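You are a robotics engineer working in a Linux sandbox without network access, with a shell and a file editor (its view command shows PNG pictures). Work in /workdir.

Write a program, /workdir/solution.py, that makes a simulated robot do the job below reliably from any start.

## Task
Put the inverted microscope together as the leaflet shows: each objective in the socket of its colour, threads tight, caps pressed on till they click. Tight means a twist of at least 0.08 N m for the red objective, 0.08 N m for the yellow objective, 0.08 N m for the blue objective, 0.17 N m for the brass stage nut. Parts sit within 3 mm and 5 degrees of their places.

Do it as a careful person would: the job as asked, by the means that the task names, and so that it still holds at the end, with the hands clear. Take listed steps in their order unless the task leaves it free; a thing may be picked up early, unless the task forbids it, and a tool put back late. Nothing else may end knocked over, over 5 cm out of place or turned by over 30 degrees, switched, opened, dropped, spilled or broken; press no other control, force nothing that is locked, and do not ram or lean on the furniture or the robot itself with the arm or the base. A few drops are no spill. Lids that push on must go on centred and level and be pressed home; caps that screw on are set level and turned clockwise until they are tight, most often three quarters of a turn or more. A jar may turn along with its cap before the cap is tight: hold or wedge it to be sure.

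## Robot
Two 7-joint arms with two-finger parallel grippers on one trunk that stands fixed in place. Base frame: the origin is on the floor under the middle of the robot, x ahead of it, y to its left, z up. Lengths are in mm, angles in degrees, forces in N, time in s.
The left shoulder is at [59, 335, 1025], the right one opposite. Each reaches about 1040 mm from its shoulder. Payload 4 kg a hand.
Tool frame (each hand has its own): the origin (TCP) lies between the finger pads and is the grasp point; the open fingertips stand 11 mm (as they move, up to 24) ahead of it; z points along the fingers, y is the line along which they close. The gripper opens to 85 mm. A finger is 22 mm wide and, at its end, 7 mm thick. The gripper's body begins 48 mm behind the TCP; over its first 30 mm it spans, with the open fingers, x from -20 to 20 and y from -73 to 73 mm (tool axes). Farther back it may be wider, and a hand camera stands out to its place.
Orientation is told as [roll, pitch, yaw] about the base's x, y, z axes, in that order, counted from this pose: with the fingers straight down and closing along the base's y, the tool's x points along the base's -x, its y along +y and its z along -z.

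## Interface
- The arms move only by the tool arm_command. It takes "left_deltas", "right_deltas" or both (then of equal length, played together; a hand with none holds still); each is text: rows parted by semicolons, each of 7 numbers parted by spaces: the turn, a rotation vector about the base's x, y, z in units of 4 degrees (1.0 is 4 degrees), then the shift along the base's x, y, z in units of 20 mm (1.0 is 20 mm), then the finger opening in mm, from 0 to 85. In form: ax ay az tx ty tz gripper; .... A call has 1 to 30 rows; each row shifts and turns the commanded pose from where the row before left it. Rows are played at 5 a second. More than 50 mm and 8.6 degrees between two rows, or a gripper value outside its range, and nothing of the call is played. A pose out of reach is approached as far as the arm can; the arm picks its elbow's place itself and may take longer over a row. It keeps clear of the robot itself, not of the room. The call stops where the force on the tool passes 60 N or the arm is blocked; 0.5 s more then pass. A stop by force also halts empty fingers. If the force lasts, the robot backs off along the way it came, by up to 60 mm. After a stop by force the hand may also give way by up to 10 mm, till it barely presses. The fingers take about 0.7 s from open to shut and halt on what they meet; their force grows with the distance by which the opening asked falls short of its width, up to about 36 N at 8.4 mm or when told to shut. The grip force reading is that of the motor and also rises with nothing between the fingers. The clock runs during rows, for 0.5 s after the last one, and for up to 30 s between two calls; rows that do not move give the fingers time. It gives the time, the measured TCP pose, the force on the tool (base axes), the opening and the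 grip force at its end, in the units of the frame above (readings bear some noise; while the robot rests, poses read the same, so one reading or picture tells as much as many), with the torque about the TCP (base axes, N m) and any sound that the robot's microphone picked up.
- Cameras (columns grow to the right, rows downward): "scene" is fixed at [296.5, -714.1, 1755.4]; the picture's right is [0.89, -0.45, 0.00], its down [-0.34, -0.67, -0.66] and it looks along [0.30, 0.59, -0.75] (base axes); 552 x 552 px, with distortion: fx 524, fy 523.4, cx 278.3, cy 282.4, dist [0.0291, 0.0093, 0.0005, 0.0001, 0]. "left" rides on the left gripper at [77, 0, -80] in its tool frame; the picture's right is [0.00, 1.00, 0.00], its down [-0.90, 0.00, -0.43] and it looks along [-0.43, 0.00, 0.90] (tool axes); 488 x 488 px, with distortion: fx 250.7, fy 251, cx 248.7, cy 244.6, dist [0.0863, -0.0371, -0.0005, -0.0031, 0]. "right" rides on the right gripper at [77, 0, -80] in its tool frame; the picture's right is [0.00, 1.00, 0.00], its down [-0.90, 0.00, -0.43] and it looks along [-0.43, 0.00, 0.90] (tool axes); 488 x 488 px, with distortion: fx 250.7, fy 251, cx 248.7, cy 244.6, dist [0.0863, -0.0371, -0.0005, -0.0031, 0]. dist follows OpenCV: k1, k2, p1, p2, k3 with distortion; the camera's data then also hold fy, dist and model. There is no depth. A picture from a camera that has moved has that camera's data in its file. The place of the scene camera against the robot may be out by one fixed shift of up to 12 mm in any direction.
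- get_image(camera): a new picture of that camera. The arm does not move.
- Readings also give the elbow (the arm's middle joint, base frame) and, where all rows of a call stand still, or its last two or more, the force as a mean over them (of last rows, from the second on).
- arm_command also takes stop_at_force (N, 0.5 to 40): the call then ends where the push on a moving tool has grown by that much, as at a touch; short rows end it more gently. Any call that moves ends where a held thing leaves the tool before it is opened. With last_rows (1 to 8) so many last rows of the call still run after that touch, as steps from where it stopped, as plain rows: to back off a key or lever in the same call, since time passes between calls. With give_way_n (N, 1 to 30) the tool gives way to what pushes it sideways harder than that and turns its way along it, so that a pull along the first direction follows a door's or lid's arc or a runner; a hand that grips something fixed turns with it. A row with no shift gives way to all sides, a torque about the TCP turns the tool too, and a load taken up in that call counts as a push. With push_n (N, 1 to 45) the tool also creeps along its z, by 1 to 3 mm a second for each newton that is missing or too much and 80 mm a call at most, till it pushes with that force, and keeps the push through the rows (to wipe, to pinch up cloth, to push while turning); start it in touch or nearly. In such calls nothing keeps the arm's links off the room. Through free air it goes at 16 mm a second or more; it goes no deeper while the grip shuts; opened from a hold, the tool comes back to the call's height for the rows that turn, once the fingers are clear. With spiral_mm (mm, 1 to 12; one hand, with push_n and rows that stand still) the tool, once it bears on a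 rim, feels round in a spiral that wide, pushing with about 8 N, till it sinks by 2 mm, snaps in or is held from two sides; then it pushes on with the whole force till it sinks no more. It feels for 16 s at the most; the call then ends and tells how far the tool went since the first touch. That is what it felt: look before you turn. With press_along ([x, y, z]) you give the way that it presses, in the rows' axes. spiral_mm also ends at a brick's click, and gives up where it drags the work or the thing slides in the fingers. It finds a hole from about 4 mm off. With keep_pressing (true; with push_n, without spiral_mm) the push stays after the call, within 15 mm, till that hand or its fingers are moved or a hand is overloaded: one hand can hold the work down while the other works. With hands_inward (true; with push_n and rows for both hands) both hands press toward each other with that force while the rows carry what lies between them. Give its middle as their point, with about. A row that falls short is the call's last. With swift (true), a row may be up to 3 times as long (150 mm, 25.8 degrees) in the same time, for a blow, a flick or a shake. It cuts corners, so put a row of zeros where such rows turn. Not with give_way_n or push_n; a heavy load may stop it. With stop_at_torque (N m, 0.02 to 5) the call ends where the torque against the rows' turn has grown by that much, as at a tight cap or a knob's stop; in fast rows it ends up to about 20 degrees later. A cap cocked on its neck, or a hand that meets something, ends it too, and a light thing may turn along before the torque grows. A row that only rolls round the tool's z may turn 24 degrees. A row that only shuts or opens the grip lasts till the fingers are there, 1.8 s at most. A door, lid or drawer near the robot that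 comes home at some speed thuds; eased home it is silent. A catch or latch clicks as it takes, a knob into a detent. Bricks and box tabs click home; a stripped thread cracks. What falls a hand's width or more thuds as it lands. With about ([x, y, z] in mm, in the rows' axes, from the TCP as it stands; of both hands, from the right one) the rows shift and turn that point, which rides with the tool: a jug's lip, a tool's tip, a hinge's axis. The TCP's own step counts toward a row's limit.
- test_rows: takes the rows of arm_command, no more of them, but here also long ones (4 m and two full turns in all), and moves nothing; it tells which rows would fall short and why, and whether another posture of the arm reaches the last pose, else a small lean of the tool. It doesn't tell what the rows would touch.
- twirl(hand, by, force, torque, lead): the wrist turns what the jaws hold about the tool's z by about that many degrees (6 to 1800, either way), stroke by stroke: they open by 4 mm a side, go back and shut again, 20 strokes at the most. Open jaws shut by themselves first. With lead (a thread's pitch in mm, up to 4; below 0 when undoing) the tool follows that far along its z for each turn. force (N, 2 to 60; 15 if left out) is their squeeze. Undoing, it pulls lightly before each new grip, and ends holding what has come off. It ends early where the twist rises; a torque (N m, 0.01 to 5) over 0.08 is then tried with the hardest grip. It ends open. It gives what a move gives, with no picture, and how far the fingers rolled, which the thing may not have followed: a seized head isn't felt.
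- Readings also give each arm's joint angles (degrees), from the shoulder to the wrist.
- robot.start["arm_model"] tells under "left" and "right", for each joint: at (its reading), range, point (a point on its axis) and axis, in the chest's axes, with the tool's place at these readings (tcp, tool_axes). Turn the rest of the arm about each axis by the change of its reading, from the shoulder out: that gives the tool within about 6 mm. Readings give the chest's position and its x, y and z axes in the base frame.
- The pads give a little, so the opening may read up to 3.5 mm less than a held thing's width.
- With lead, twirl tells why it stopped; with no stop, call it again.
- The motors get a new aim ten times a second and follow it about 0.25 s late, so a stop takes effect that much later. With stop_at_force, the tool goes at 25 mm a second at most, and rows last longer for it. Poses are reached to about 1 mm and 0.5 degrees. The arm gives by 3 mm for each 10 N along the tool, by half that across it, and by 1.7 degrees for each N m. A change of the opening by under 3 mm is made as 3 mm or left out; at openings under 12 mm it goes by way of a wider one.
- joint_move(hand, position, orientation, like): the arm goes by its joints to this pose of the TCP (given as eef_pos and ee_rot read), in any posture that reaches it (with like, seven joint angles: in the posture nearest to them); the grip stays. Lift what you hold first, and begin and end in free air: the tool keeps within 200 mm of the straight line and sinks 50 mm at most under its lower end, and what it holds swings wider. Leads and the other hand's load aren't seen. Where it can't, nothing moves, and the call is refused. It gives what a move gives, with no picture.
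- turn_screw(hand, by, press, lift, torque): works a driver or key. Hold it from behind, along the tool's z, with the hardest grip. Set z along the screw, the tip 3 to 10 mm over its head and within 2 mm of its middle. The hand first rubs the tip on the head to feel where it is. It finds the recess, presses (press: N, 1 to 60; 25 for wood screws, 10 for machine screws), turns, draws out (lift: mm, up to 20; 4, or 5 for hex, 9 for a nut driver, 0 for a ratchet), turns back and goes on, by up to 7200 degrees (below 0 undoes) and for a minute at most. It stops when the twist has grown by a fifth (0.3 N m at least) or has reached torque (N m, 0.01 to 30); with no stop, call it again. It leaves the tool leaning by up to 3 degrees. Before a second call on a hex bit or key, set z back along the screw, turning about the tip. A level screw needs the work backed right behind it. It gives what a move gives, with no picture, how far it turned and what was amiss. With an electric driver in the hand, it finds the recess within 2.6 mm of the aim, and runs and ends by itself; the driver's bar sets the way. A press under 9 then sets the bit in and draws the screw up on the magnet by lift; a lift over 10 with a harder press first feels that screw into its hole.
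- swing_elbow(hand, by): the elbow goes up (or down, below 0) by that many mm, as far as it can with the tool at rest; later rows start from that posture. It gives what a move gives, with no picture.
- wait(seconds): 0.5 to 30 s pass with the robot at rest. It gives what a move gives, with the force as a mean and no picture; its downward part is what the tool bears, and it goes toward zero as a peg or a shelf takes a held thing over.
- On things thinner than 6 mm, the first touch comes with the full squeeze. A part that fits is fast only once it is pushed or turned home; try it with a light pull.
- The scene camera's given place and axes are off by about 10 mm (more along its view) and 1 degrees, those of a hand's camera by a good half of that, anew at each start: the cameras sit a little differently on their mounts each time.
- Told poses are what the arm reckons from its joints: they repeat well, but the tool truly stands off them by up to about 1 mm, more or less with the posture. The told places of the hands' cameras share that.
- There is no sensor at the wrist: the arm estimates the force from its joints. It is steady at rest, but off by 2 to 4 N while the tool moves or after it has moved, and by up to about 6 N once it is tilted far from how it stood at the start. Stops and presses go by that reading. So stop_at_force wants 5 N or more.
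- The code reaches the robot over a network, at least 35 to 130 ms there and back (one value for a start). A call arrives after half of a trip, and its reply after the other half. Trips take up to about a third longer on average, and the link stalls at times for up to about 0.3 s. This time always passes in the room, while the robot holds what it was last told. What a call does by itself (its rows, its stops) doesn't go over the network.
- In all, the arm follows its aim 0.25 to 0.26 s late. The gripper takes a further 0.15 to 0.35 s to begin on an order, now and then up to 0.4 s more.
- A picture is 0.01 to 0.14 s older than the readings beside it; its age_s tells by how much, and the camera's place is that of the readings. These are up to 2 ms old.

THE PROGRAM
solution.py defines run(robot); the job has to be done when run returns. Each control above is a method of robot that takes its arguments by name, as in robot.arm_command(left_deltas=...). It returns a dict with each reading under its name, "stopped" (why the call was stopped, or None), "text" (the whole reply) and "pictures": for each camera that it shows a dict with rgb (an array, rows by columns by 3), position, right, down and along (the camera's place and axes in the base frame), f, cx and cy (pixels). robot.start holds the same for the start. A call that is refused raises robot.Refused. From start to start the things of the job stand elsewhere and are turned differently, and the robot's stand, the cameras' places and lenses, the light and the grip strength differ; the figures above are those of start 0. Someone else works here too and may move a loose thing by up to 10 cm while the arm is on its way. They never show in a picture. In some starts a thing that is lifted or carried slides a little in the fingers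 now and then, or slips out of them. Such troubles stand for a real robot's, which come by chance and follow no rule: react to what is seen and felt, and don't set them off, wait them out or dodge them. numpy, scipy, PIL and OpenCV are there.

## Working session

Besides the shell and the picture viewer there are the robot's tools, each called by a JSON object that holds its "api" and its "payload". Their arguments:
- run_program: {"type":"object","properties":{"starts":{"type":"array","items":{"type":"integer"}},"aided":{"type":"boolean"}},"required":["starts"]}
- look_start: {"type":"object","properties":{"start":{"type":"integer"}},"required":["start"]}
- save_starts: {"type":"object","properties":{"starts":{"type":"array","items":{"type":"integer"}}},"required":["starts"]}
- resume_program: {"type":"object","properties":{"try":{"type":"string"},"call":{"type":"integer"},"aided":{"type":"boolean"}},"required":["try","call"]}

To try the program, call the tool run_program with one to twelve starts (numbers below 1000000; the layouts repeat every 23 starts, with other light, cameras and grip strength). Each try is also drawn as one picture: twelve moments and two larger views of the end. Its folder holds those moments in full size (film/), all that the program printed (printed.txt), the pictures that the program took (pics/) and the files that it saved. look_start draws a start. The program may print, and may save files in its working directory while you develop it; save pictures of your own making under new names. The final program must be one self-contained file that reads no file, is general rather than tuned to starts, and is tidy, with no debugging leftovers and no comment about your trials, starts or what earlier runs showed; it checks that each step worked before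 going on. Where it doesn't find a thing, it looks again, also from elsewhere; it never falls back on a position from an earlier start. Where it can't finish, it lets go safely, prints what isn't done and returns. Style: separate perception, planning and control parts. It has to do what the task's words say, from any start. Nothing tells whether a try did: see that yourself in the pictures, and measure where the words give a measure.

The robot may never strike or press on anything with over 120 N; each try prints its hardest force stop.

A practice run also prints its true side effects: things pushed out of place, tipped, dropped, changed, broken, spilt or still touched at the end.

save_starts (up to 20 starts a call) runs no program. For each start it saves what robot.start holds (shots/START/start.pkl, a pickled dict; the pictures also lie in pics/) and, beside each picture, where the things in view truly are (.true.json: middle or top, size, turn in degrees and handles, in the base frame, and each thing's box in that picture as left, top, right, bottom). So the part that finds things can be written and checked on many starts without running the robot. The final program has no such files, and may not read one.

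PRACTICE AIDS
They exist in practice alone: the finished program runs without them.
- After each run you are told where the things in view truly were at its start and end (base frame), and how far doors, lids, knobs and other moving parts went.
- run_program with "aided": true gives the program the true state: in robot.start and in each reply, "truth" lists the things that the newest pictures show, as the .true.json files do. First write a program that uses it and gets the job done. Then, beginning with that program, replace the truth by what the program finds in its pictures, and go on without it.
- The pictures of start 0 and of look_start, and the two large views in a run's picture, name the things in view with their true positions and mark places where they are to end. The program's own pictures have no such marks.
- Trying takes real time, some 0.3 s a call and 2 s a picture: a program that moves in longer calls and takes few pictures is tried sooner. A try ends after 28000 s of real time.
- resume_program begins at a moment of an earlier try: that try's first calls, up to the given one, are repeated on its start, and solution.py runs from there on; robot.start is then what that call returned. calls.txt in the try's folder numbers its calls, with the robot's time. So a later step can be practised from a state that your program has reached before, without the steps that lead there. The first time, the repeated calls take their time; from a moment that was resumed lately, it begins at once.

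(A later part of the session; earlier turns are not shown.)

```bash
cd /workdir; cat src/3_planning.py src/4_control.py
```

```text
# ======================================================================================
# Planning
# ======================================================================================

REACH = 720            # how far a wrist is sent from its shoulder
TUCK = 290             # and how near, seen from above
SPARE = 20             # how far a wrist keeps from its limits where there is a choice
SPIN_STEP = 10         # between the grasps that are tried around a round part
LEANS = range(5, 75, 5)
DRAW = 45              # how far the fingers draw back to be clear of what they held
NO_LOAD = np.zeros((0, 3))
BERTH = 15             # the room that a route leaves to each thing, unless it begins or ends nearer to it
HOVER = 8              # the gap between a part and its partner before it is lowered


def wrap(degrees):
    return (degrees + 180) % 360 - 180


def pointing(heading, lean):
    """Tool axes: fingers down, camera toward the heading, fingertips leaned the same way."""
    return turn(heading * Z) @ turn(-lean * Y) @ turn(180 * X)


def wrist(tool):
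    return tool[:3, 3] - HAND * tool[:3, 2]


def elbow(side, tool):
    reach = wrist(tool) - SHOULDERS[side]
    along = (UPPER_ARM ** 2 - FOREARM ** 2 + reach @ reach) / (2 * norm(reach))
    up = unit(Z - unit(reach) * unit(reach)[2])
    return SHOULDERS[side] + unit(reach) * along + up * np.sqrt(max(UPPER_ARM ** 2 - along ** 2, 0))


def wrist_angles(side, tool):
    """How far the wrist is bent, how far downward, and how far the hand is rolled from its easiest way round."""
    forearm = wrist(tool) - elbow(side, tool)
    below = np.cross(np.cross(Z, wrist(tool) - SHOULDERS[side]), forearm)
    return (angle(forearm, tool[:3, 2]), 90 - angle(below, tool[:3, 2]),
            angle(np.cross(tool[:3, 2], forearm), tool[:3, 1]))


def reachable(side, tool, spare=0):
    """Whether an arm takes this pose with its elbow up and its wrist within its limits, with degrees to spare."""
    reach = wrist(tool) - SHOULDERS[side]
    if norm(reach) > REACH + 1 or norm(reach[:2]) < TUCK - 1:
        return False
    bend, dip, roll = wrist_angles(side, tool)
    return dip > spare - 5 and (bend < 25 or (bend < 112 and roll < 160 - spare))


def within_reach(side, tool):
    """The pose shifted level, toward the shoulder or away from it, until the wrist can be there."""
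    reach = wrist(tool) - SHOULDERS[side]
    out = np.clip(norm(reach[:2]), TUCK, np.sqrt(max(REACH ** 2 - reach[2] ** 2, 1)))
    return shift(*(unit(reach[:2]) * out - reach[:2]), 0) @ tool


def limb(side, tool, opening, load=NO_LOAD):
    """Points on the forearm, the hand and its load (given in the tool's frame), and their berths."""
    points, berths = hand_points(round(opening))
    forearm = np.linspace(wrist(tool), elbow(side, tool), 8)
    return (np.vstack([apply(tool, np.vstack([points, load])), forearm]),
            np.r_[berths, np.zeros(len(load)), np.full(8, 65)])


def clearance(side, tool, opening, solids):
    return gap(*limb(side, tool, opening), solids)


def sweep(side, a, b):
    """Poses from a to b. The hand turns the way that keeps its camera off the shoulder's side."""
    tilts, headings = [], []
    for tool in (a, b):
        tilt, outward = tip_onto(-Z, tool[:3, 2]), bearing(wrist(tool) - SHOULDERS[side])
        tilts.append(difference(np.eye(4), tilt)[1])
        headings.append(outward + wrap(bearing((inv(tilt) @ tool)[:3, 0]) - outward))
    turning = np.hypot(headings[1] - headings[0], norm(tilts[1] - tilts[0]))
    count = int(max(norm(b[:3, 3] - a[:3, 3]) / 30, turning / 7)) + 1
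    steps = zip(*(np.linspace(*ends, count + 1)[1:] for ends in ((a[:3, 3], b[:3, 3]), tilts, headings)))
    return [shift(position) @ turn(tilt) @ pointing(heading, 0) for position, tilt, heading in steps]


def route(side, start, goal, opening, solids, load):
    """Poses that lead up, across and down at the lowest clear height, or an empty hand straight; or None."""
    ends = [limb(side, end, opening, load) for end in (start, goal)]
    wanted = [min(gap(*end, [solid], BERTH + 2) for end in ends) - 2 for solid in solids]

    def clear(pose):
        body = limb(side, pose, opening, load)
        return all(gap(*body, [solid], room) == room for solid, room in zip(solids, wanted))

    low, high = sorted([start[2, 3], goal[2, 3]])
    straight = [] if len(load) else [(low, 0)]
    for level, retreat in [*straight, *itertools.product(np.arange(high, high + 300, 35), (0, 90, 180))]:
        corners = [start, goal]
        if level > low:
            back = [-retreat * unit((end[:3, 3] - SHOULDERS[side]) * [1, 1, 0]) for end in corners]
            corners[1:1] = [within_reach(side, shift(b + (level - end[2, 3]) * Z) @ end)
                            for b, end in zip(back, corners)]
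        poses = [pose if reachable(side, pose) else within_reach(side, pose)
                 for a, b in zip(corners, corners[1:]) for pose in sweep(side, a, b)][:-1]
        if all(map(clear, poses)):
            return poses + [goal]
    return None


def viewpoint(side, target, distance, solids, heading=0, lean=25):
    """A tool pose whose camera faces a point from about that far, leaned as far as reach demands."""
    outward = bearing(target - SHOULDERS[side])
    for stretch, more in itertools.product((1, 0.8, 1.3), range(0, 50, 5)):
        axes = pointing(outward, lean + more) @ turn(-heading * Z)
        tool = shift(target - apply(axes @ CAMERA, np.array([0, -0.15, 1]) * distance * stretch)) @ axes
        tool = tool if norm((wrist(tool) - SHOULDERS[side])[:2]) > TUCK else within_reach(side, tool)
        if reachable(side, tool, SPARE) and clearance(side, tool, OPEN, solids) > 20:
            return tool
    return None


def grasp(grip, heading, lean):
    """The tool's pose in a part's frame. The pads' lowest corners come down to the grip's low end."""
    slope, rise = max(np.tan(np.radians(lean)), 1e-6), (grip.high - grip.low) / 2
    inset = (min(rise / slope, 2 * PAD * np.hypot(1, slope) - rise * slope) - rise * slope) / 2
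    return (shift(grip.x, 0, grip.low) @ turn(heading * Z) @ shift(-inset, 0, 0)
            @ pointing(0, lean) @ shift(PAD, 0, -fingertip(grip.width)))


def raised(tool, part_pose, height):
    """A tool pose shifted along a part's axis."""
    return shift(height * part_pose[:3, 2]) @ tool


def lifted(tool, part):
    """A tool pose shifted as far as a part has to rise before it is carried."""
    return shift(part.kind.lift * part.up) @ tool


def sidestep(part, solids):
    """The least shift that takes a loose part out from under whatever overhangs it."""
    skin = np.vstack([solid.surface(6) for solid in part.solids])
    column = np.vstack([skin + height * Z for height in np.linspace(2, part.kind.lift, 6)])
    steps = [np.zeros(3), *(step for radius in (8, 16, 30, 50) for step in circle(radius, 2, 0, count=8).point)]
    return next((step for step in steps if part.engaged or gap(column + step, 0, solids) > 1), steps[0])


def standoff(side, tool, part):
    """Where the hand waits and looks: clear of a part and drawn back along the fingers."""
    return within_reach(side, lifted(tool, part) @ shift(0, 0, -35))


@dataclass
class Hold:
    """A way to have a part in the hand."""
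    side: str
    grip: Grip
    grasp: np.ndarray        # the tool's pose in the part's frame
    cost: float
    stroke: float = 0        # how far the hand can turn the part clockwise from here


def on_top(kind, hold):
    """The tool's pose in a part's frame with the axes of a hold, and the fingertips' edge on the top's middle."""
    axes = shift(-hold.grasp[:3, 3]) @ hold.grasp
    return shift(0, 0, kind.height) @ axes @ shift(PAD, 0, -fingertip(kind.rim))


def grasps(kind, grip, lean):
    """The grasps on a part, keyed by heading and by the spin that leaves the part looking the same."""
    spins = range(0, 360, 360 // kind.symmetry if kind.symmetry else SPIN_STEP)
    skin = np.vstack([hand_points(round(opening))[0] for opening in (grip.wide, grip.loose)])
    return {(heading, spin): turn(spin * Z) @ grasp(grip, heading, lean) for heading in grip.headings
            if grip.through or gap(apply(grasp(grip, heading, lean), skin), 0, kind.solids) > 1 for spin in spins}


def holds(side, pose, grip, options, lift, opening, solids):
    """Those grasps on a part at a pose that the arm reaches, also when shifted by `lift`, with room to spare."""
    found = {}
    for key, option in options.items():
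        tool = pose @ option
        if reachable(side, tool) and reachable(side, shift(lift) @ tool):
            room = min(clearance(side, shift(lift * share) @ tool, opening, solids) for share in (0, 0.5))
            sideways = abs(wrap(bearing(tool[:3, 0]) - bearing(pose[:3, 3] - SHOULDERS[side])))
            stiff = max(15 - wrist_angles(side, tool)[1], 0)
            if room > 1:
                found[key] = Hold(side, grip, option, 60 / min(room, 15) + sideways / 25 + stiff)
    return found


def with_strokes(found):
    """Rate holds by how far they can turn on through the neighbouring ones."""
    for (heading, spin), hold in found.items():
        while hold.stroke < 120 and (heading, (spin - hold.stroke - SPIN_STEP) % 360) in found:
            hold.stroke += SPIN_STEP
    return {key: replace(hold, cost=hold.cost + 1500 / hold.stroke)
            for key, hold in found.items() if hold.stroke >= 30}


def plan_transfer(part, solids):
    """The cheapest pair of matching holds, at the part's pose and at its place; or None."""
    kind, engaged, least, best = part.kind, part.engaged, np.inf, None
    for (rank, grip), lean, side in itertools.product(enumerate(kind.grips), LEANS, SHOULDERS):
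        effort = 20 * rank + abs(lean - 8)
        if lean > grip.lean or effort + 8 > least:
            continue
        options = grasps(kind, grip, lean)
        places = holds(side, part.place, grip, options, (kind.entry + HOVER) * part.place[:3, 2], grip.loose, solids)
        if kind.fastening == "screw":
            places = with_strokes(places)
        picks = holds(side, part.pose, grip, options, kind.lift * part.up, grip.wide, solids) if places else {}
        for (a, pick), (b, place) in itertools.product(picks.items(), places.items()):
            swing = angle((part.pose @ pick.grasp)[:3, 1], (part.place @ place.grasp)[:3, 1])
            cost = effort + pick.cost + place.cost + swing / 30
            if (a == b if engaged else a[0] == b[0]) and cost < least:
                least, best = cost, (pick, place)
    return best


def pad_places(kind, width, frame):
    """Where in a frame the tool may stand so that both pads bear on a part, and how weak each such grasp is."""
    steps = np.arange(-39, 40, 1.5)
    cells = np.stack(np.meshgrid(steps, 0, steps, indexing="ij"), -1).reshape(-1, 3)

    def inside(y):
        return np.min([solid.distance(apply(frame, cells + y * Y)) for solid in kind.solids], 0) < 0

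    def under_pad(weights, size):
        return cv2.boxFilter(1.0 * weights.reshape(len(steps), -1), -1, size, normalize=False,
                             borderType=cv2.BORDER_CONSTANT).ravel()

    bear = inside(width / 2 - 0.6) & inside(0.6 - width / 2)
    area, lever = under_pad(bear, (17, 11)), under_pad(bear * norm(apply(frame, cells) - kind.middle, axis=1), (17, 11))
    firm = (area > 9.5) & (under_pad(inside(width / 2 + 1) | inside(-width / 2 - 1), (23, 17)) < 0.5)
    return cells[firm] + (14.5 - fingertip(width)) * Z, (400 + 20 * lever[firm] / area[firm]) / area[firm]


@lru_cache(maxsize=1)
def jaw_frames(kind):
    """All tool axes whose jaws close across a solid of a part, as (width, frame, places in it, their weakness)."""
    found = []
    for solid in kind.solids:
        lines = [(tip_onto(Y, s * axis + 1e-6), 2 * half) for axis, half in zip(np.eye(3), solid.half) for s in (1, -1)]
        if solid.round:
            lines = [(turn(spin * Z), 2 * solid.half[0]) for spin in range(0, 360, 30)]
        for (axes, width), pitch in itertools.product(lines, range(0, 360, 6)):
            frame = solid.pose @ axes @ turn(pitch * Y)
            if width < 65:
                found.append((width, frame, *pad_places(kind, width, frame)))
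    return [entry for entry in found if len(entry[2])]


def headroom(kind, width, frame, places, sole):
    """How far the hand, at each of some places in a frame, is off the ground while a part rests on a sole."""
    points, berths = hand_points(round(width))
    return (norm(sole) - (apply(frame, places) - kind.middle) @ unit(sole)
            - (points @ (unit(sole) @ frame[:3, :3]) + berths).max())


def pinches(kind, pose, soles):
    """Grasps on a part as it lies, each with a sole that it can be set down on; the firmest first."""
    down, found = -pose[2, :3], []
    ground = down * ((kind.hull - kind.middle) @ down).max()
    for width, frame, places, costs in jaw_frames(kind):
        room = headroom(kind, width, frame, places, ground)
        for sole in soles if room.max() > 2 else ():
            free = headroom(kind, width, frame, places, sole) > 2
            slant = max(angle(frame[:3, 2], way) / 10 + 12 * abs(frame[:3, 1] @ unit(way)) for way in (ground, sole))
            for best in {np.where(free & (room > margin), costs, np.inf).argmin() for margin in (2, 8)}:
                if free[best] and room[best] > 2:
                    found.append((costs[best] + slant, replace(kind.grips[0], width=width), frame @ shift(places[best]), sole))
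    return sorted(found, key=lambda pinch: pinch[0])


def can_grasp(hold, part, solids):
    """Whether a hand can slide into a hold along its fingers, and lift the part from there."""
    tool = part.pose @ hold.grasp
    way = [tool @ shift(0, 0, -back) for back in (0, DRAW / 2, DRAW)]
    return (all(reachable(hold.side, pose, SPARE) for pose in (*way, lifted(tool, part)))
            and all(clearance(hold.side, pose, hold.grip.wide, part.solids + solids) > 2 for pose in way)
            and clearance(hold.side, lifted(tool, part), hold.grip.width, solids) > 2)


def shifts(part, soles, spots, solids):
    """Ways to take a part as it lies and set it down on one of some soles, as (hold, goal); the best first."""
    kind, known = part.kind, set()
    for (cost, grip, option, sole), side in itertools.product(pinches(kind, part.pose, soles), SHOULDERS):
        hold, rest = Hold(side, grip, option, cost), kind.resting(sole)
        if not can_grasp(hold, part, solids):
            continue
        heading = bearing((rest @ option)[:3, 1]) + 90
        goals = [shift(spot) @ turn((bearing(spot - SHOULDERS[side]) + aside - heading) * Z) @ rest
                 for spot in spots for aside in (60, -60, 90, -90, 30, -30, 120, -120, 0)]
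        for goal in [part.home, *goals] if kind.stand and tilt(rest) < 1 else goals:
            key = (*np.round(goal[:3, 3] / 60), *np.round(goal[:3, 2] * 1.4), *np.round(unit(sole) * kind.symmetry))
            if key not in known and can_grasp(hold, replace(part, pose=goal), solids) and (
                    goal is part.home or gap(apply(goal, kind.hull), 0, solids) > 5):
                known.add(key)
                yield hold, goal


def plan_righting(part, spots, solids):
    """The next shift that brings a part nearer to standing where it can be taken to its place; or None."""
    def last(pose):
        moves = shifts(replace(part, pose=pose), part.kind.footings, spots, solids)
        return next((move for move in itertools.islice(moves, 60)
                     if plan_transfer(replace(part, pose=move[1]), solids)), None)

    def halfway():
        moves = sorted(itertools.islice(shifts(part, part.kind.soles, spots, solids), 150),
                       key=lambda move: round(tilt(move[1]) / 90))
        return next((move for move in moves[:30] if last(move[1])), moves[0] if moves else None)

    return last(part.pose) or halfway()


# ======================================================================================
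# Control
# ======================================================================================

LEVEL_TOOL = np.diag([-1.0, 1, -1])        # the tool's axes where its angles read zero
PITCH = 1                                  # of all threads
TIGHT = 0.23                               # N m; a good margin over the tightest that is asked for
STIFFNESS = 1.25                           # N for each mm that the aim lies beyond a rigid thing
PECKS = [(0, 0)] + [point[:2] for r, count in ((1.2, 6), (2.4, 10)) for point in circle(r, 0, 0, count=count).point]


class Setback(Exception):
    """A step went wrong in a way that another attempt may mend."""


class NoWay(Setback):
    """A hand cannot get to a pose, though it has met nothing."""


class Arm:
    """One arm with its gripper and camera. `aim` follows the pose that the robot was last told."""

    def __init__(self, robot, side):
        self.robot, self.side = robot, side
        self.reading = robot.start
        self.aim, self.opening = self.pose, OPEN
        self.mount = np.zeros(6)
        self.clicks = 0

    def read(self, name):
        return np.array(self.reading[f"{self.side}_{name}"], float)

    @property
    def pose(self):
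        pose = shift(self.read("eef_pos"))
        pose[:3, :3] = Rotation.from_euler("xyz", self.read("ee_rot"), degrees=True).as_matrix() @ LEVEL_TOOL
        return pose

    @property
    def width(self):
        return float(self.read("gripper_width"))

    @property
    def twisted(self):
        """Whether the arm has left the posture that the planning counts on."""
        joints = self.read("joint angles")
        return joints[1] < -20 or abs(joints[2]) > 90 or abs(joints[4]) > 110 or joints[5] < -10

    def call(self, control, **arguments):
        try:
            self.reading = control(**arguments)
        except self.robot.Refused as refusal:
            self.aim = self.pose
            raise Setback(f"the robot refused a move: {refusal}") from refusal
        self.clicks += any(sound in str(self.reading.get("heard")) for sound in ("snap", "click"))

    def look(self):
        picture = self.robot.get_image(camera=self.side)["pictures"][self.side]
        return View(picture, self.mount, self.pose, self.width)

    def play(self, steps, **options):
        """Go through steps, each a pose or an opening of the jaws. Tells whether the arm was stopped."""
        rows, path = [], [self.aim]
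        for step in steps:
            pose, self.opening = (self.aim, step) if np.isscalar(step) else (step, self.opening)
            offset, rotation = difference(self.aim, pose)
            count = int(max(norm(offset) / 48, norm(rotation) / 8.4)) + 1
            numbers = [*(rotation / count / 4), *(offset / count / 20), self.opening]
            rows += [" ".join(f"{number:.4f}" for number in numbers)] * count
            path += between(self.aim, pose, np.linspace(0.1, 1, 10))
            self.aim = pose
        for first in range(0, len(rows), 30):
            options[f"{self.side}_deltas"] = ";".join(rows[first:first + 30])
            self.call(self.robot.arm_command, **options)
            if self.reading["stopped"] or "push_n" in options:
                marks = apply(self.pose, 50 * np.eye(3))
                on_path = min(path, key=lambda pose: norm(apply(pose, 50 * np.eye(3)) - marks))
                self.aim = on_path if "row's line" in self.reading["text"] else self.pose
                break
        return bool(self.reading["stopped"])

    def move(self, poses):
        """Go through free air and come to rest."""
        if self.play([*poses, poses[-1]]):
            raise Setback(f"the {self.side} arm was stopped: {self.reading['stopped']}")
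        offset, rotation = difference(self.aim, self.pose)
        self.aim, = between(self.aim, self.pose, [1 if norm(offset) > 1.5 or norm(rotation) > 1 else 0.25])
        if norm(offset) > 12 or norm(rotation) > 5:
            raise NoWay(f"the {self.side} arm fell short of its aim")

    def line(self, goal, step):
        """Poses on the straight way to a goal."""
        count = int(norm(goal[:3, 3] - self.aim[:3, 3]) / step) + 1
        return between(self.aim, goal, np.arange(1, count + 1) / count)

    def settle(self, goal, held):
        """Bring a frame that rides on the tool to a pose, and again until it stands well on that pose's z axis."""
        tool = goal @ inv(held)
        self.move(self.line(tool, 15))
        for _ in range(4):
            offset, rotation = difference(self.pose @ held, goal)
            if norm(np.cross(offset, goal[:3, 2])) < 0.45 and norm(rotation) < 0.5:
                break
            self.move([raised(tool, goal, 2), tool])

    def touch(self, goal, step, force):
        """Go straight toward a pose until the tool meets that force. Tells whether it did."""
        return self.play(self.line(goal, step), stop_at_force=force)

    def jaws(self, opening):
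        self.play([opening])

    def holds(self, grip):
        return grip.fits(self.width) and self.read("finger_force") > 1.2

    def regrip(self, poses, grip):
        if self.play([grip.loose, *poses, poses[-1], grip.shut]):
            raise Setback(f"the {self.side} arm was stopped: {self.reading['stopped']}")

    def feel_for_hole(self, direction, force):
        self.play([self.aim] * 2, push_n=force, spiral_mm=4, press_along=direction.tolist())

    def unwind(self, goal):
        """Go to a pose by the joints, into the posture that the planning counts on."""
        angles = Rotation.from_matrix(goal[:3, :3] @ LEVEL_TOOL).as_euler("xyz", degrees=True)
        self.call(self.robot.joint_move, hand=self.side, position=goal[:3, 3].tolist(),
                  orientation=angles.tolist(), like=[0, 5, 0, 70, 0, 80, 0])
        self.aim = self.pose


def insert(arm, goal, held, entry, travel):
    """Lower a held part along its axis until it bears on its seat or on the start of its fastening.

    Where it lands on the rim, a short part is slid round until it drops in. A long one would only
    tilt in the fingers, so it is lifted and tried again a little to the side.
    """
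    axis, short = goal[:3, 2], norm(held[:3, 3]) < 100

    def proud():
        return (arm.pose @ held - goal)[:3, 3] @ axis - travel

    for aside in PECKS[::3] if short else PECKS:
        arm.settle(goal @ shift(*aside, entry + 4), held)
        arm.touch(goal @ shift(*aside, travel - 12) @ inv(held), 2.5, 6)
        note("insert", proud(), (inv(goal) @ arm.pose @ held)[:2, 3])
        if proud() > 2 and (short or proud() < entry - 5):
            arm.feel_for_hole(-axis, 12)
            note("after spiral", proud(), (inv(goal) @ arm.pose @ held)[:2, 3])
        if proud() < -7:
            raise Setback("it met nothing where its seat should be")
        if proud() < 3:
            return
    raise Setback("it does not go in")


def screw_down(arm, frame, travel, hold):
    """Turn a held part clockwise about a frame's z axis, stroke by stroke, until it is tight.

    The torque reading is rough, so the thread counts as tight only once it has stopped several
    strokes in a row at their start.
    """
    start, turned, refusals = arm.pose, 0, 0

    def arc(first, last):
        return [about(frame, shift(0, 0, -min((turned + a) / 360 * PITCH, travel)) @ turn(-a * Z)) @ start
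                for a in np.linspace(first, last, int(abs(last - first) / 8.3) + 2)[1:]]

    while turned < 360 * (travel / PITCH + 3):
        bearing_down = shift(-2 * frame[:3, 2] * (turned == 0))
        stopped = arm.play([bearing_down @ pose for pose in arc(0, hold.stroke)], stop_at_torque=TIGHT)
        done = max(-difference(start, arm.pose)[1] @ frame[:3, 2], 0.1)
        refusals = (refusals + 1 if done < 40 else 1) if stopped else 0
        note("stroke", turned, done) if refusals > 1 else 0
        if refusals >= (3 if turned > 330 * travel / PITCH else 6):
            return
        turned += done
        arm.regrip(arc(done, 0), hold.grip)
        if not arm.holds(hold.grip):
            raise Setback("it got away from the fingers")
    raise Setback("its thread does not get tight")


def press(arm, axis, limit, depth):
    """Push against an axis, up to a force or a depth, until there is a click. Tells whether there was."""
    start, clicks = arm.pose, arm.clicks
    for _ in range(8):
        missing = limit - arm.read("ft_force") @ axis
        if arm.clicks > clicks or missing < 3 or (start - arm.pose)[:3, 3] @ axis > depth:
            break
        arm.play(arm.line(shift(-min(missing, 10) / STIFFNESS * axis) @ arm.aim, 2.5))
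    note("press", (arm.pose - start)[:3, 3] @ axis, arm.read("ft_force") @ axis, arm.clicks > clicks)
    arm.play(arm.line(arm.pose, 10))
    return arm.clicks > clicks


def press_on_top(arm, pose, tool):
    """Press a cap with the fingertips, `tool` being the hand's pose on it. Tells whether it clicked."""
    axis, home, clicks = pose[:3, 2], pose @ tool, arm.clicks
    arm.settle(pose @ shift(0, 0, 7), inv(tool))
    arm.touch(raised(home, pose, -10), 2.5, 6)
    note("top", (arm.pose - home)[:3, 3] @ axis)
    if arm.clicks == clicks and (arm.pose - home)[:3, 3] @ axis > -3.5:
        press(arm, axis, 54, 8)
    arm.play(arm.line(raised(home, pose, 8), 8))
    return arm.clicks > clicks
```

```bash
cd /workdir; cat src/5_job.py; cat dev/o2.txt
```

```text
# ======================================================================================
# The job
# ======================================================================================

REST = {"left": shift(450, 480, 1200) @ pointing(15, 15), "right": shift(450, -480, 1200) @ pointing(-15, 15)}
WORKPLACE = shift(650, 0, BENCH)           # the middle of the stretch of bench that the arms reach
WAYS = {"right": -1, "left": 1}
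ATTEMPTS = 6                               # how many setbacks a part may have
STEPS = 16                                 # and how often it is taken up in all


class Workshop:
    """What is known of the bench, and how the hands get about on it to learn more."""

    def __init__(self, robot):
        self.robot = robot
        self.arms = {side: Arm(robot, side) for side in WAYS}
        self.base, self.parts = leaflet()
        self.fixtures = [solid.at(WORKPLACE) for solid in (BENCH_TOP, UNSEEN)]
        self.easel = WORKPLACE @ EASEL_AT
        self.surveys = 0

    def solids(self, but=None):
        return [solid for thing in [self.base, *self.parts] if thing is not but for solid in thing.solids]

    def stands(self):
        """The rack, the rest and the holder, placed by the parts that were found in them."""
        kept = [part for part in self.parts if part.home is not None]
        stands = [solid.at(part.home) for part in kept for solid in part.kind.stand]
        feet = [part.home[:3, 3] for part in kept if part.kind.level == STOPPER.level]
        if feet:
            stands.append(RACK.at(shift(np.mean(feet, 0)) @ turn(bearing(feet[-1] - feet[0]) * Z)))
        return stands

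    def obstacles(self, but=None):
        return self.solids(but) + self.stands() + self.fixtures + [EASEL.at(self.easel)]

    def free_spots(self, part):
        """A few places on the bench, between those where things were kept, with room to set a part down."""
        homes = [other.home[:3, 3] for other in self.parts if other.home is not None]
        spots = [np.r_[(a + b)[:2] / 2, BENCH] for a, b in itertools.combinations_with_replacement(homes, 2)]
        solids, size = self.obstacles(part), norm(part.kind.hull - part.kind.middle, axis=1).max()
        solids, rated, chosen = [solid for solid in solids if solid.pose[2, 3] > BENCH], [], []
        for spot in spots:
            stretch = min(abs(norm(spot - shoulder) - 540) for shoulder in SHOULDERS.values())
            rated.append((stretch / 8 + norm(spot - part.pose[:3, 3]) / 15 - gap(spot[None], size, solids, 45), spot))
        for _, spot in sorted(rated, key=lambda r: r[0]):
            if all(norm(spot - other) > 60 for other in chosen):
                chosen.append(spot)
        return chosen[:5]

    def perches(self, part):
        """A cloud of the points at which the middle of a fallen part may be: just off the bench or other things."""
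        axes = np.arange(-200, 330, 6), np.arange(-620, 620, 6), np.arange(8, 190, 9)
        points = apply(self.base.pose, np.stack(np.meshgrid(*axes), -1).reshape(-1, 3))
        room = points[:, 2] - BENCH
        for solid in self.solids(part) + self.stands():
            room = np.minimum(room, solid.distance(points))
        return points[(room > 3) & (room < max(norm(part.kind.soles, axis=1)) + 5)]

    def travel(self, arm, goal, part=None, held=None):
        """Take a hand to a pose around all obstacles; gently if it carries a part, whose pose in it is `held`."""
        load = apply(held, part.kind.hull) if part else NO_LOAD
        poses = route(arm.side, arm.pose, goal, max(arm.opening, arm.width), self.obstacles(part), load)
        if poses is None:
            raise NoWay(f"there is no clear way for the {arm.side} hand")
        shares = (1 / 3, 2 / 3, 1) if part else (1,)
        arm.move([pose for a, b in zip([arm.aim, *poses], poses) for pose in between(a, b, shares)])

    def use(self, side):
        """The arm of that side in a sound posture, with the other one out of its way."""
        for arm in self.arms.values():
            if arm.twisted:
                with suppress(Setback):
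                    self.travel(arm, REST[arm.side])
                arm.unwind(REST[arm.side])
            elif arm.side != side and norm((arm.pose - REST[arm.side])[:3, 3]) > 20:
                self.travel(arm, REST[arm.side])
        return self.arms.get(side)

    def look_at(self, arm, target, distance, *angles):
        """A list with a picture of a point, or an empty one if the hand cannot get a view of it."""
        tool = viewpoint(arm.side, target, distance, self.obstacles(), *angles)
        if tool is not None:
            with suppress(NoWay):
                arm.opening = OPEN
                self.travel(arm, tool)
                return [arm.look()]
        return []

    def overviews(self):
        """Pictures of the whole workplace: first the scene camera's, then the hands'."""
        yield View(self.robot.get_image(camera="scene")["pictures"]["scene"], np.zeros(6))
        for y, (side, way) in itertools.product((100, 350), WAYS.items()):
            yield from self.look_at(self.use(side), apply(WORKPLACE, (0, y * way, 0)), 420, 0, 30)

    def find_base(self):
        sightings = (spot_base(view, WORKPLACE[:2, 3], (250, 500)) for view in self.overviews())
        self.base.pose = next((pose for pose in sightings if pose is not None), None)
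        if self.base.pose is None:
            raise Setback("the microscope's base is nowhere to be seen")

    def calibrate(self, arm):
        """Learn how a hand's camera sits on its mount, and where the base is, from views of the base."""
        views, sightings = [], []
        for x, y, heading, lean in ((20, 0, 100, 25), (-10, -100, 45, 30), (-40, 0, 0, 45),
                                    (-10, 100, -45, 30), (20, 0, -100, 25), (60, 0, 0, 20)):
            for view in self.look_at(arm, apply(self.base.pose, (x, y, 90)), 260, heading, lean):
                pose = spot_base(view, self.base.pose[:2, 3], (90, 90))
                if pose is not None:
                    views.append(view)
                    sightings.append(pose)
        if len(views) < 3:
            raise Setback(f"the {arm.side} camera does not make out the microscope's base")
        self.base.pose = fit_mount(views, sightings)
        self.base.views += views

    def chart(self, side):
        """A chart of the bench on one side of the base. Each survey takes it from other places."""
        arm, way, views = self.use(side), WAYS[side], []
        aside = apply(turn(137 * self.surveys * Z), 50 * X * (self.surveys > 0))
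        for x, y, z, heading in ((70, 170, 140, 0), (50, 240, 0, 60), (-70, 310, 0, 0), (50, 380, 0, -60)):
            views += self.look_at(arm, apply(self.base.pose, aside + (x, y * way, z)), 340 - z / 2, heading * way, 20)
        return Chart(views, self.base.pose @ shift(10, 340 * way, 0), (260, 270))

    def survey(self):
        """Look the bench over: forget the parts that are gone, and find those that stand as they are kept."""
        charts, loose = [self.chart(side) for side in WAYS], [part for part in self.parts if not part.done]
        self.surveys += 1
        self.easel = spot_easel(charts[-1].views, self.base.pose)
        for part in (part for part in loose if part.pose is not None):
            views = min(charts, key=lambda chart: norm((chart.frame - part.pose)[:3, 3])).views
            part.pose = fit(part.kind, part.pose, views, FLAT, (2, 2), self.solids(part))
            if support(part.kind, part.pose, views, self.solids(part)) < SEEN:
                note("gone", part.kind.name, part.pose[:3, 3])
                part.lose()
        for bar in (0.8, SEEN):
            kinds = dict.fromkeys(part.kind for part in loose if part.pose is None)
            matches = [(share, pose, kind) for kind in kinds for chart in charts
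                       for share, pose in chart.find(kind, self.solids()) if share > bar]
            for share, pose, kind in sorted(matches, key=lambda match: -match[0]):
                part = next((p for p in loose if p.kind is kind and p.pose is None), None)
                if part and gap(apply(pose, [(0, 0, kind.height / 2)]), 0, self.solids()) > 6:
                    part.pose, part.home = pose, pose if part.home is None else part.home
                    note("found", kind.name, share, pose[:3, 3]) if share < .85 or self.surveys > 1 else 0
        return [view for chart in charts for view in chart.views]

    def scenery(self, part):
        """All that shows in a picture beside a part."""
        patches = [patch.at(other.pose) for other in self.parts for patch in other.kind.patches
                   if other is not part and other.pose is not None]
        return self.solids(part) + self.stands() + patches + [EASEL.at(self.easel)]

    def examine(self, part):
        """Look at a part from close by and all round, and correct its pose. Gives the merit of that pose."""
        middle, views = apply(part.pose, part.kind.middle), []
        sides = sorted(WAYS, key=lambda side: abs(norm(middle - SHOULDERS[side]) - 580))
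        for side, angles in itertools.product(sides, ((130, 20), (70, 5), (0, -5), (-70, 5), (-130, 20), (0, 35))):
            if len(views) < 5:
                views += self.look_at(self.use(side), middle, 160 + part.kind.radius, *angles)
        if len(views) < 2:
            return 0
        search = Search(part.kind, views, self.scenery(part))
        found = [search.best(middle, part.pose)]
        while len(found) < 3 and found[-1][0] < SURE:
            found.append(search.best(middle, found[-1][1]))
        merit, part.pose = found[-1]
        note("examined", part.kind.name, len(views), merit, part.pose[:3, 3], tilt(part.pose))
        if part.engaged:
            part.pose = shift((part.pose - part.place)[:3, 3]) @ part.place
        return merit

    def leads(self, part, views):
        """Poses that a lost part may have, the likeliest first, each with the merit that would settle the matter."""
        if part.pose is not None:
            yield part.pose, LIKELY + 0.05
        if norm(part.trail - part.place[:3, 3]) < part.kind.entry + 40:
            yield part.place, SURE
        search = Search(part.kind, views, self.scenery(part))
        rated = [search.best(seed) for seed in search.seeds(self.perches(part), part.trail, 6)]
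        note("leads", *[(round(float(m), 2), p[:3, 3].round().tolist()) for m, p in rated])
        yield from [(pose, SURE) for _, pose in sorted(rated, key=lambda pair: -pair[0])][:4]

    def trace(self, part, views):
        """Find a lost part in whatever pose it lies: roughly in wide views, then from close by."""
        found = []
        for pose, enough in self.leads(part, views):
            if all(norm((pose - other)[:3, 3]) > 20 for _, other in found):
                part.pose = pose
                found.append((self.examine(part), part.pose))
                if found[-1][0] > enough:
                    break
        merit, pose = max(found, key=lambda pair: pair[0])
        part.pose, part.trail = (pose, None) if merit > LIKELY else (None, part.trail)

    def look_again(self):
        """Survey the bench anew, and trace each part that has been lost."""
        views = self.survey()
        lost = [part for part in self.parts if part.trail is not None]
        for side, x in itertools.product(reversed(WAYS), (-150, 60)):
            if any(part.pose is None for part in lost):
                views += self.look_at(self.use(side), apply(self.base.pose, (x, 0, 50)), 330, 0, 20)
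        for part in sorted(lost, key=lambda part: (part.pose is None, -part.kind.radius)):
            self.trace(part, views)

    def take_stock(self):
        """Find the base and all parts."""
        for arm in self.arms.values():
            with suppress(Setback):
                arm.unwind(REST[arm.side])
        self.find_base()
        self.fixtures = [solid.at(self.base.pose) for solid in (BENCH_TOP, UNSEEN)]
        self.easel = self.base.pose @ EASEL_AT
        for side in ("left", "right"):
            self.calibrate(self.use(side))
        while self.surveys < 3 and any(part.pose is None for part in self.parts):
            self.survey()
        self.fixtures = [BENCH_TOP.at(self.base.pose)]

    def measure(self, arm, thing):
        """Refine the pose of a thing in the microscope by the camera of the hand that will work on it."""
        if sum(view.mount is arm.mount for view in thing.views) < 2:
            top = apply(thing.pose, thing.kind.edges.point.mean(0))
            thing.views += self.look_at(arm, top, 170, 30) + self.look_at(arm, top, 170, -30)
        views = [view for view in thing.views if view.mount is arm.mount]
        if views:
            thing.pose = fit(thing.kind, thing.pose, views, FLAT, (4, 2, 2), self.solids(thing))


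class Handling:
    """A hand's dealings with one part, from the grasp to the release."""

    def __init__(self, shop, part, pick):
        self.shop, self.part, self.kind = shop, part, part.kind
        self.pick, self.grip, self.arm = pick, pick.grip, shop.use(pick.side)
        self.origin = part.pose
        self.held = None                     # the part's pose in the tool's frame, while it is in the hand

    def close_on(self, tool):
        """Go gently to a pose around the part, and shut the jaws."""
        arm = self.arm
        if arm.touch(tool, 4, 8) and norm((arm.pose - tool)[:3, 3]) > 2.5:
            raise Setback("the fingers met something on their way to it")
        arm.jaws(self.grip.shut)
        note("width", arm.width, arm.read("finger_force"))
        if not arm.holds(self.grip):
            raise Setback("the fingers did not close on it")

    def take_over(self, pose):
        self.origin = self.part.pose = pose
        self.held = along_pads(inv(self.arm.pose) @ pose @ self.pick.grasp) @ inv(self.pick.grasp)

    def lift(self):
        arm, aside = self.arm, sidestep(self.part, self.shop.solids(self.part))
        if aside.any():
            note("sidestep", aside)
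            arm.move(arm.line(shift(aside) @ arm.aim, 4))
        arm.move(arm.line(lifted(arm.aim, self.part), 8))

    def carry(self, tool):
        self.shop.travel(self.arm, within_reach(self.arm.side, tool), self.part, self.held)
        if not self.arm.holds(self.grip):
            raise Setback("it slipped out of the fingers")

    def put_down(self, goal):
        """Carry the part over a pose and lower it until it rests."""
        arm, tool = self.arm, goal @ inv(self.held)
        self.carry(shift(0, 0, self.kind.lift) @ tool)
        arm.touch(shift(0, 0, -15) @ tool, 2.5, 6)
        note("put down", (arm.pose - tool)[:3, 3])
        if self.kind.level and (arm.pose - tool)[2, 3] > 3:
            arm.feel_for_hole(-Z, 8)
        self.part.pose, self.held = goal, None

    def let_go(self):
        """Open the jaws and draw the fingers back the way they point."""
        self.arm.jaws(self.grip.wide)
        self.arm.move(self.arm.line(within_reach(self.arm.side, self.arm.pose @ shift(0, 0, -DRAW)), 8))

    def back_out(self):
        """After a setback, put a part that is still held back where it came from, and get the hand clear."""
        arm, part = self.arm, self.part
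        note("back out", arm.look() and "", __import__("sys").exception())
        if self.held is not None:
            part.pose = arm.pose @ self.held
            away = within_reach(arm.side, shift((self.kind.entry + HOVER) * part.up) @ arm.pose)
            try:
                if arm.holds(self.grip) and not arm.touch(away, 4, 15):
                    self.put_down(part.home if replace(part, pose=self.origin).engaged else self.origin)
            except Setback:
                if arm.holds(self.grip):
                    arm.touch(shift(0, 0, BENCH - arm.pose[2, 3]) @ arm.pose, 4, 8)
                part.pose = arm.pose @ self.held
        self.let_go()

    def perform(self):
        try:
            self.work()
        except Setback:
            self.back_out()
            raise
        self.let_go()
        self.inspect()


class Righting(Handling):
    """Takes a part as it lies and sets it down in a better pose."""

    def __init__(self, shop, part, pick, goal):
        super().__init__(shop, part, pick)
        self.goal = goal
        note("righting", pick.side, pick.grip.width, pick.cost, 90 - angle((part.pose @ pick.grasp)[:3, 0], Z), 90 - angle((goal @ pick.grasp)[:3, 0], Z), goal[:3, 3], tilt(goal))

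    def work(self):
        tool = self.part.pose @ self.pick.grasp
        self.arm.opening = self.grip.wide
        self.shop.travel(self.arm, tool @ shift(0, 0, -DRAW))
        self.close_on(tool)
        self.take_over(self.part.pose)
        self.lift()
        self.put_down(self.goal)

    def inspect(self):
        if self.shop.examine(self.part) < LIKELY:
            raise Setback("it did not stay where it was set down")


class Fitting(Handling):
    """Takes a part to its place and fastens it there."""

    def __init__(self, shop, part, pick, place):
        super().__init__(shop, part, pick)
        shop.measure(self.arm, part.parent)
        self.place, self.goal = place, part.place @ place.grasp @ inv(pick.grasp)
        self.in_hand = squeezed(part.kind, self.grip, pick.grasp)
        self.clicks = self.arm.clicks
        note("plan", pick.side, angle(pick.grasp[:3, 2], -Z), bearing((part.pose @ pick.grasp)[:, 0]), bearing((part.place @ place.grasp)[:, 0]), place.stroke, pick.cost, place.cost)

    def work(self):
        arm, kind, goal = self.arm, self.kind, self.goal
        on_thread = kind.fastening == "screw" and self.part.engaged
        first_view = self.take()
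        if not on_thread:
            self.lift()
            self.carry(raised(goal @ inv(self.held), goal, kind.entry + HOVER + 20))
            self.held = track_in_hand(self.in_hand, self.held, first_view, arm.look())
            arm.move(arm.line(raised(goal @ inv(self.held), goal, kind.entry + HOVER), 10))
            insert(arm, goal, self.held, kind.entry, kind.travel)
        if kind.fastening == "screw":
            screw_down(arm, shift((arm.pose @ self.held - goal)[:3, 3]) @ goal, kind.travel, self.place)
        self.part.pose, self.held = goal @ turn(-kind.sag * Y), None
        if kind.fastening == "click":
            self.click()

    def take(self):
        """Look at the part from close by and close the jaws on it. Gives a picture of it in the grip."""
        arm, part, kind, pose = self.arm, self.part, self.kind, self.part.pose
        arm.opening = self.grip.loose if part.engaged else self.grip.wide
        self.shop.travel(arm, standoff(arm.side, pose @ self.pick.grasp, part))
        if not part.engaged:
            views, screens = [arm.look()], self.shop.solids(part)
            pose = fit(kind, pose, views, FLAT, (7, 4, 2, 2), screens)
            note("close look", support(kind, pose, views, screens), pose[:3, 3], (pose - part.pose)[:2, 3])
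            if not support(kind, pose, views, screens) > SEEN:
                raise Setback("it is no longer where it was")
        arm.move(arm.line(lifted(pose @ self.pick.grasp, part), 15))
        self.close_on(pose @ self.pick.grasp)
        view = arm.look()
        self.take_over(fit(self.in_hand, pose, [view], (0.3, 0.3, 0.01, 0.01, 0.01, 0.3), (5, 3, 2)))
        return view

    def click(self):
        """Press a held cap home: in the grip as far as that holds, then with the fingertips on its top."""
        arm, kind, pose = self.arm, self.kind, self.part.pose
        if arm.clicks == self.clicks:
            press(arm, pose[:3, 2], 0.7 * arm.read("finger_force"), 2.5)
        arm.jaws(self.grip.loose)
        if arm.clicks > self.clicks:
            return
        arm.move(arm.line(raised(arm.pose, pose, kind.height - self.grip.low + 8), 8))
        arm.jaws(kind.rim)
        if not any(press_on_top(arm, pose, on_top(kind, self.place)) for _ in range(3)):
            raise Setback("it does not click")

    def let_go(self):
        """Open the jaws a little and lift them off the part."""
        arm, part = self.arm, self.part
        arm.jaws(max(self.grip.loose, arm.opening))
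        arm.move([*arm.line(within_reach(arm.side, lifted(arm.pose, part)), 8), standoff(arm.side, arm.pose, part)])

    def inspect(self):
        """See that the part sits in its place, unless its click has told so; twice if the first look leaves doubt."""
        part, screens = self.part, self.shop.solids(self.part)
        if self.kind.fastening != "click":
            part.views = [self.arm.look()]
            part.pose = fit(self.kind, part.pose, part.views, FLAT, screens=screens)
            note("inspect", support(self.kind, part.pose, part.views, screens), (part.pose - part.place)[:3, 3])
            if not support(self.kind, part.pose, part.views, screens) > SEEN:
                self.shop.measure(self.arm, part)
                note("again", support(self.kind, part.pose, part.views, screens), (part.pose - part.place)[:3, 3])
            if not (support(self.kind, part.pose, part.views, screens) > GLIMPSED and part.within(2.5)):
                part.lose()
                raise Setback("it does not sit in its place")
        part.done = True


def next_step(shop, part):
    """What to do with a part: fit it if it stands ready, else right it, else fit it as it lies."""
    if part.pose is None:
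        raise Setback("it is nowhere to be seen")
    solids = shop.obstacles(part)
    transfer = plan_transfer(part, solids)
    ready = part.engaged or any(angle(sole, -part.pose[2, :3]) < 5 for sole in [-Z, *part.kind.footings])
    move = None if ready and transfer else plan_righting(part, shop.free_spots(part), solids)
    if move:
        return Righting(shop, part, *move)
    if transfer:
        return Fitting(shop, part, *transfer)
    raise Setback("no hand can take it from where it lies")


def install(shop, part):
    """Put one part in its place. After a setback it is looked for anew, unless it is known to be in its socket."""
    setbacks, unsure = 0, part.pose is None
    for _ in range(STEPS):
        try:
            if unsure:
                part.lose()
                shop.look_again()
                part.done = part.kind.fastening == "set" and part.within(2.5)
            unsure = part.engaged
            if not part.done:
                next_step(shop, part).perform()
        except Setback as setback:
            print(f"{part.kind.name}: {setback}")
            setbacks, unsure = setbacks + 1, unsure or not part.engaged
        if part.done:
            return
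        if setbacks == ATTEMPTS:
            break
    raise Setback(f"the {part.kind.name} could not be put in its place")


def run(robot):
    shop = Workshop(robot)
    try:
        shop.take_stock()
        for part in shop.parts:
            install(shop, part)
    except Setback as setback:
        print(f"Giving up: {setback}")
    with suppress(Setback):
        shop.use(None)
    left = [part.kind.name for part in shop.parts if not part.done]
    print("Not done: " + ", ".join(left) if left else "The microscope is assembled.")
```

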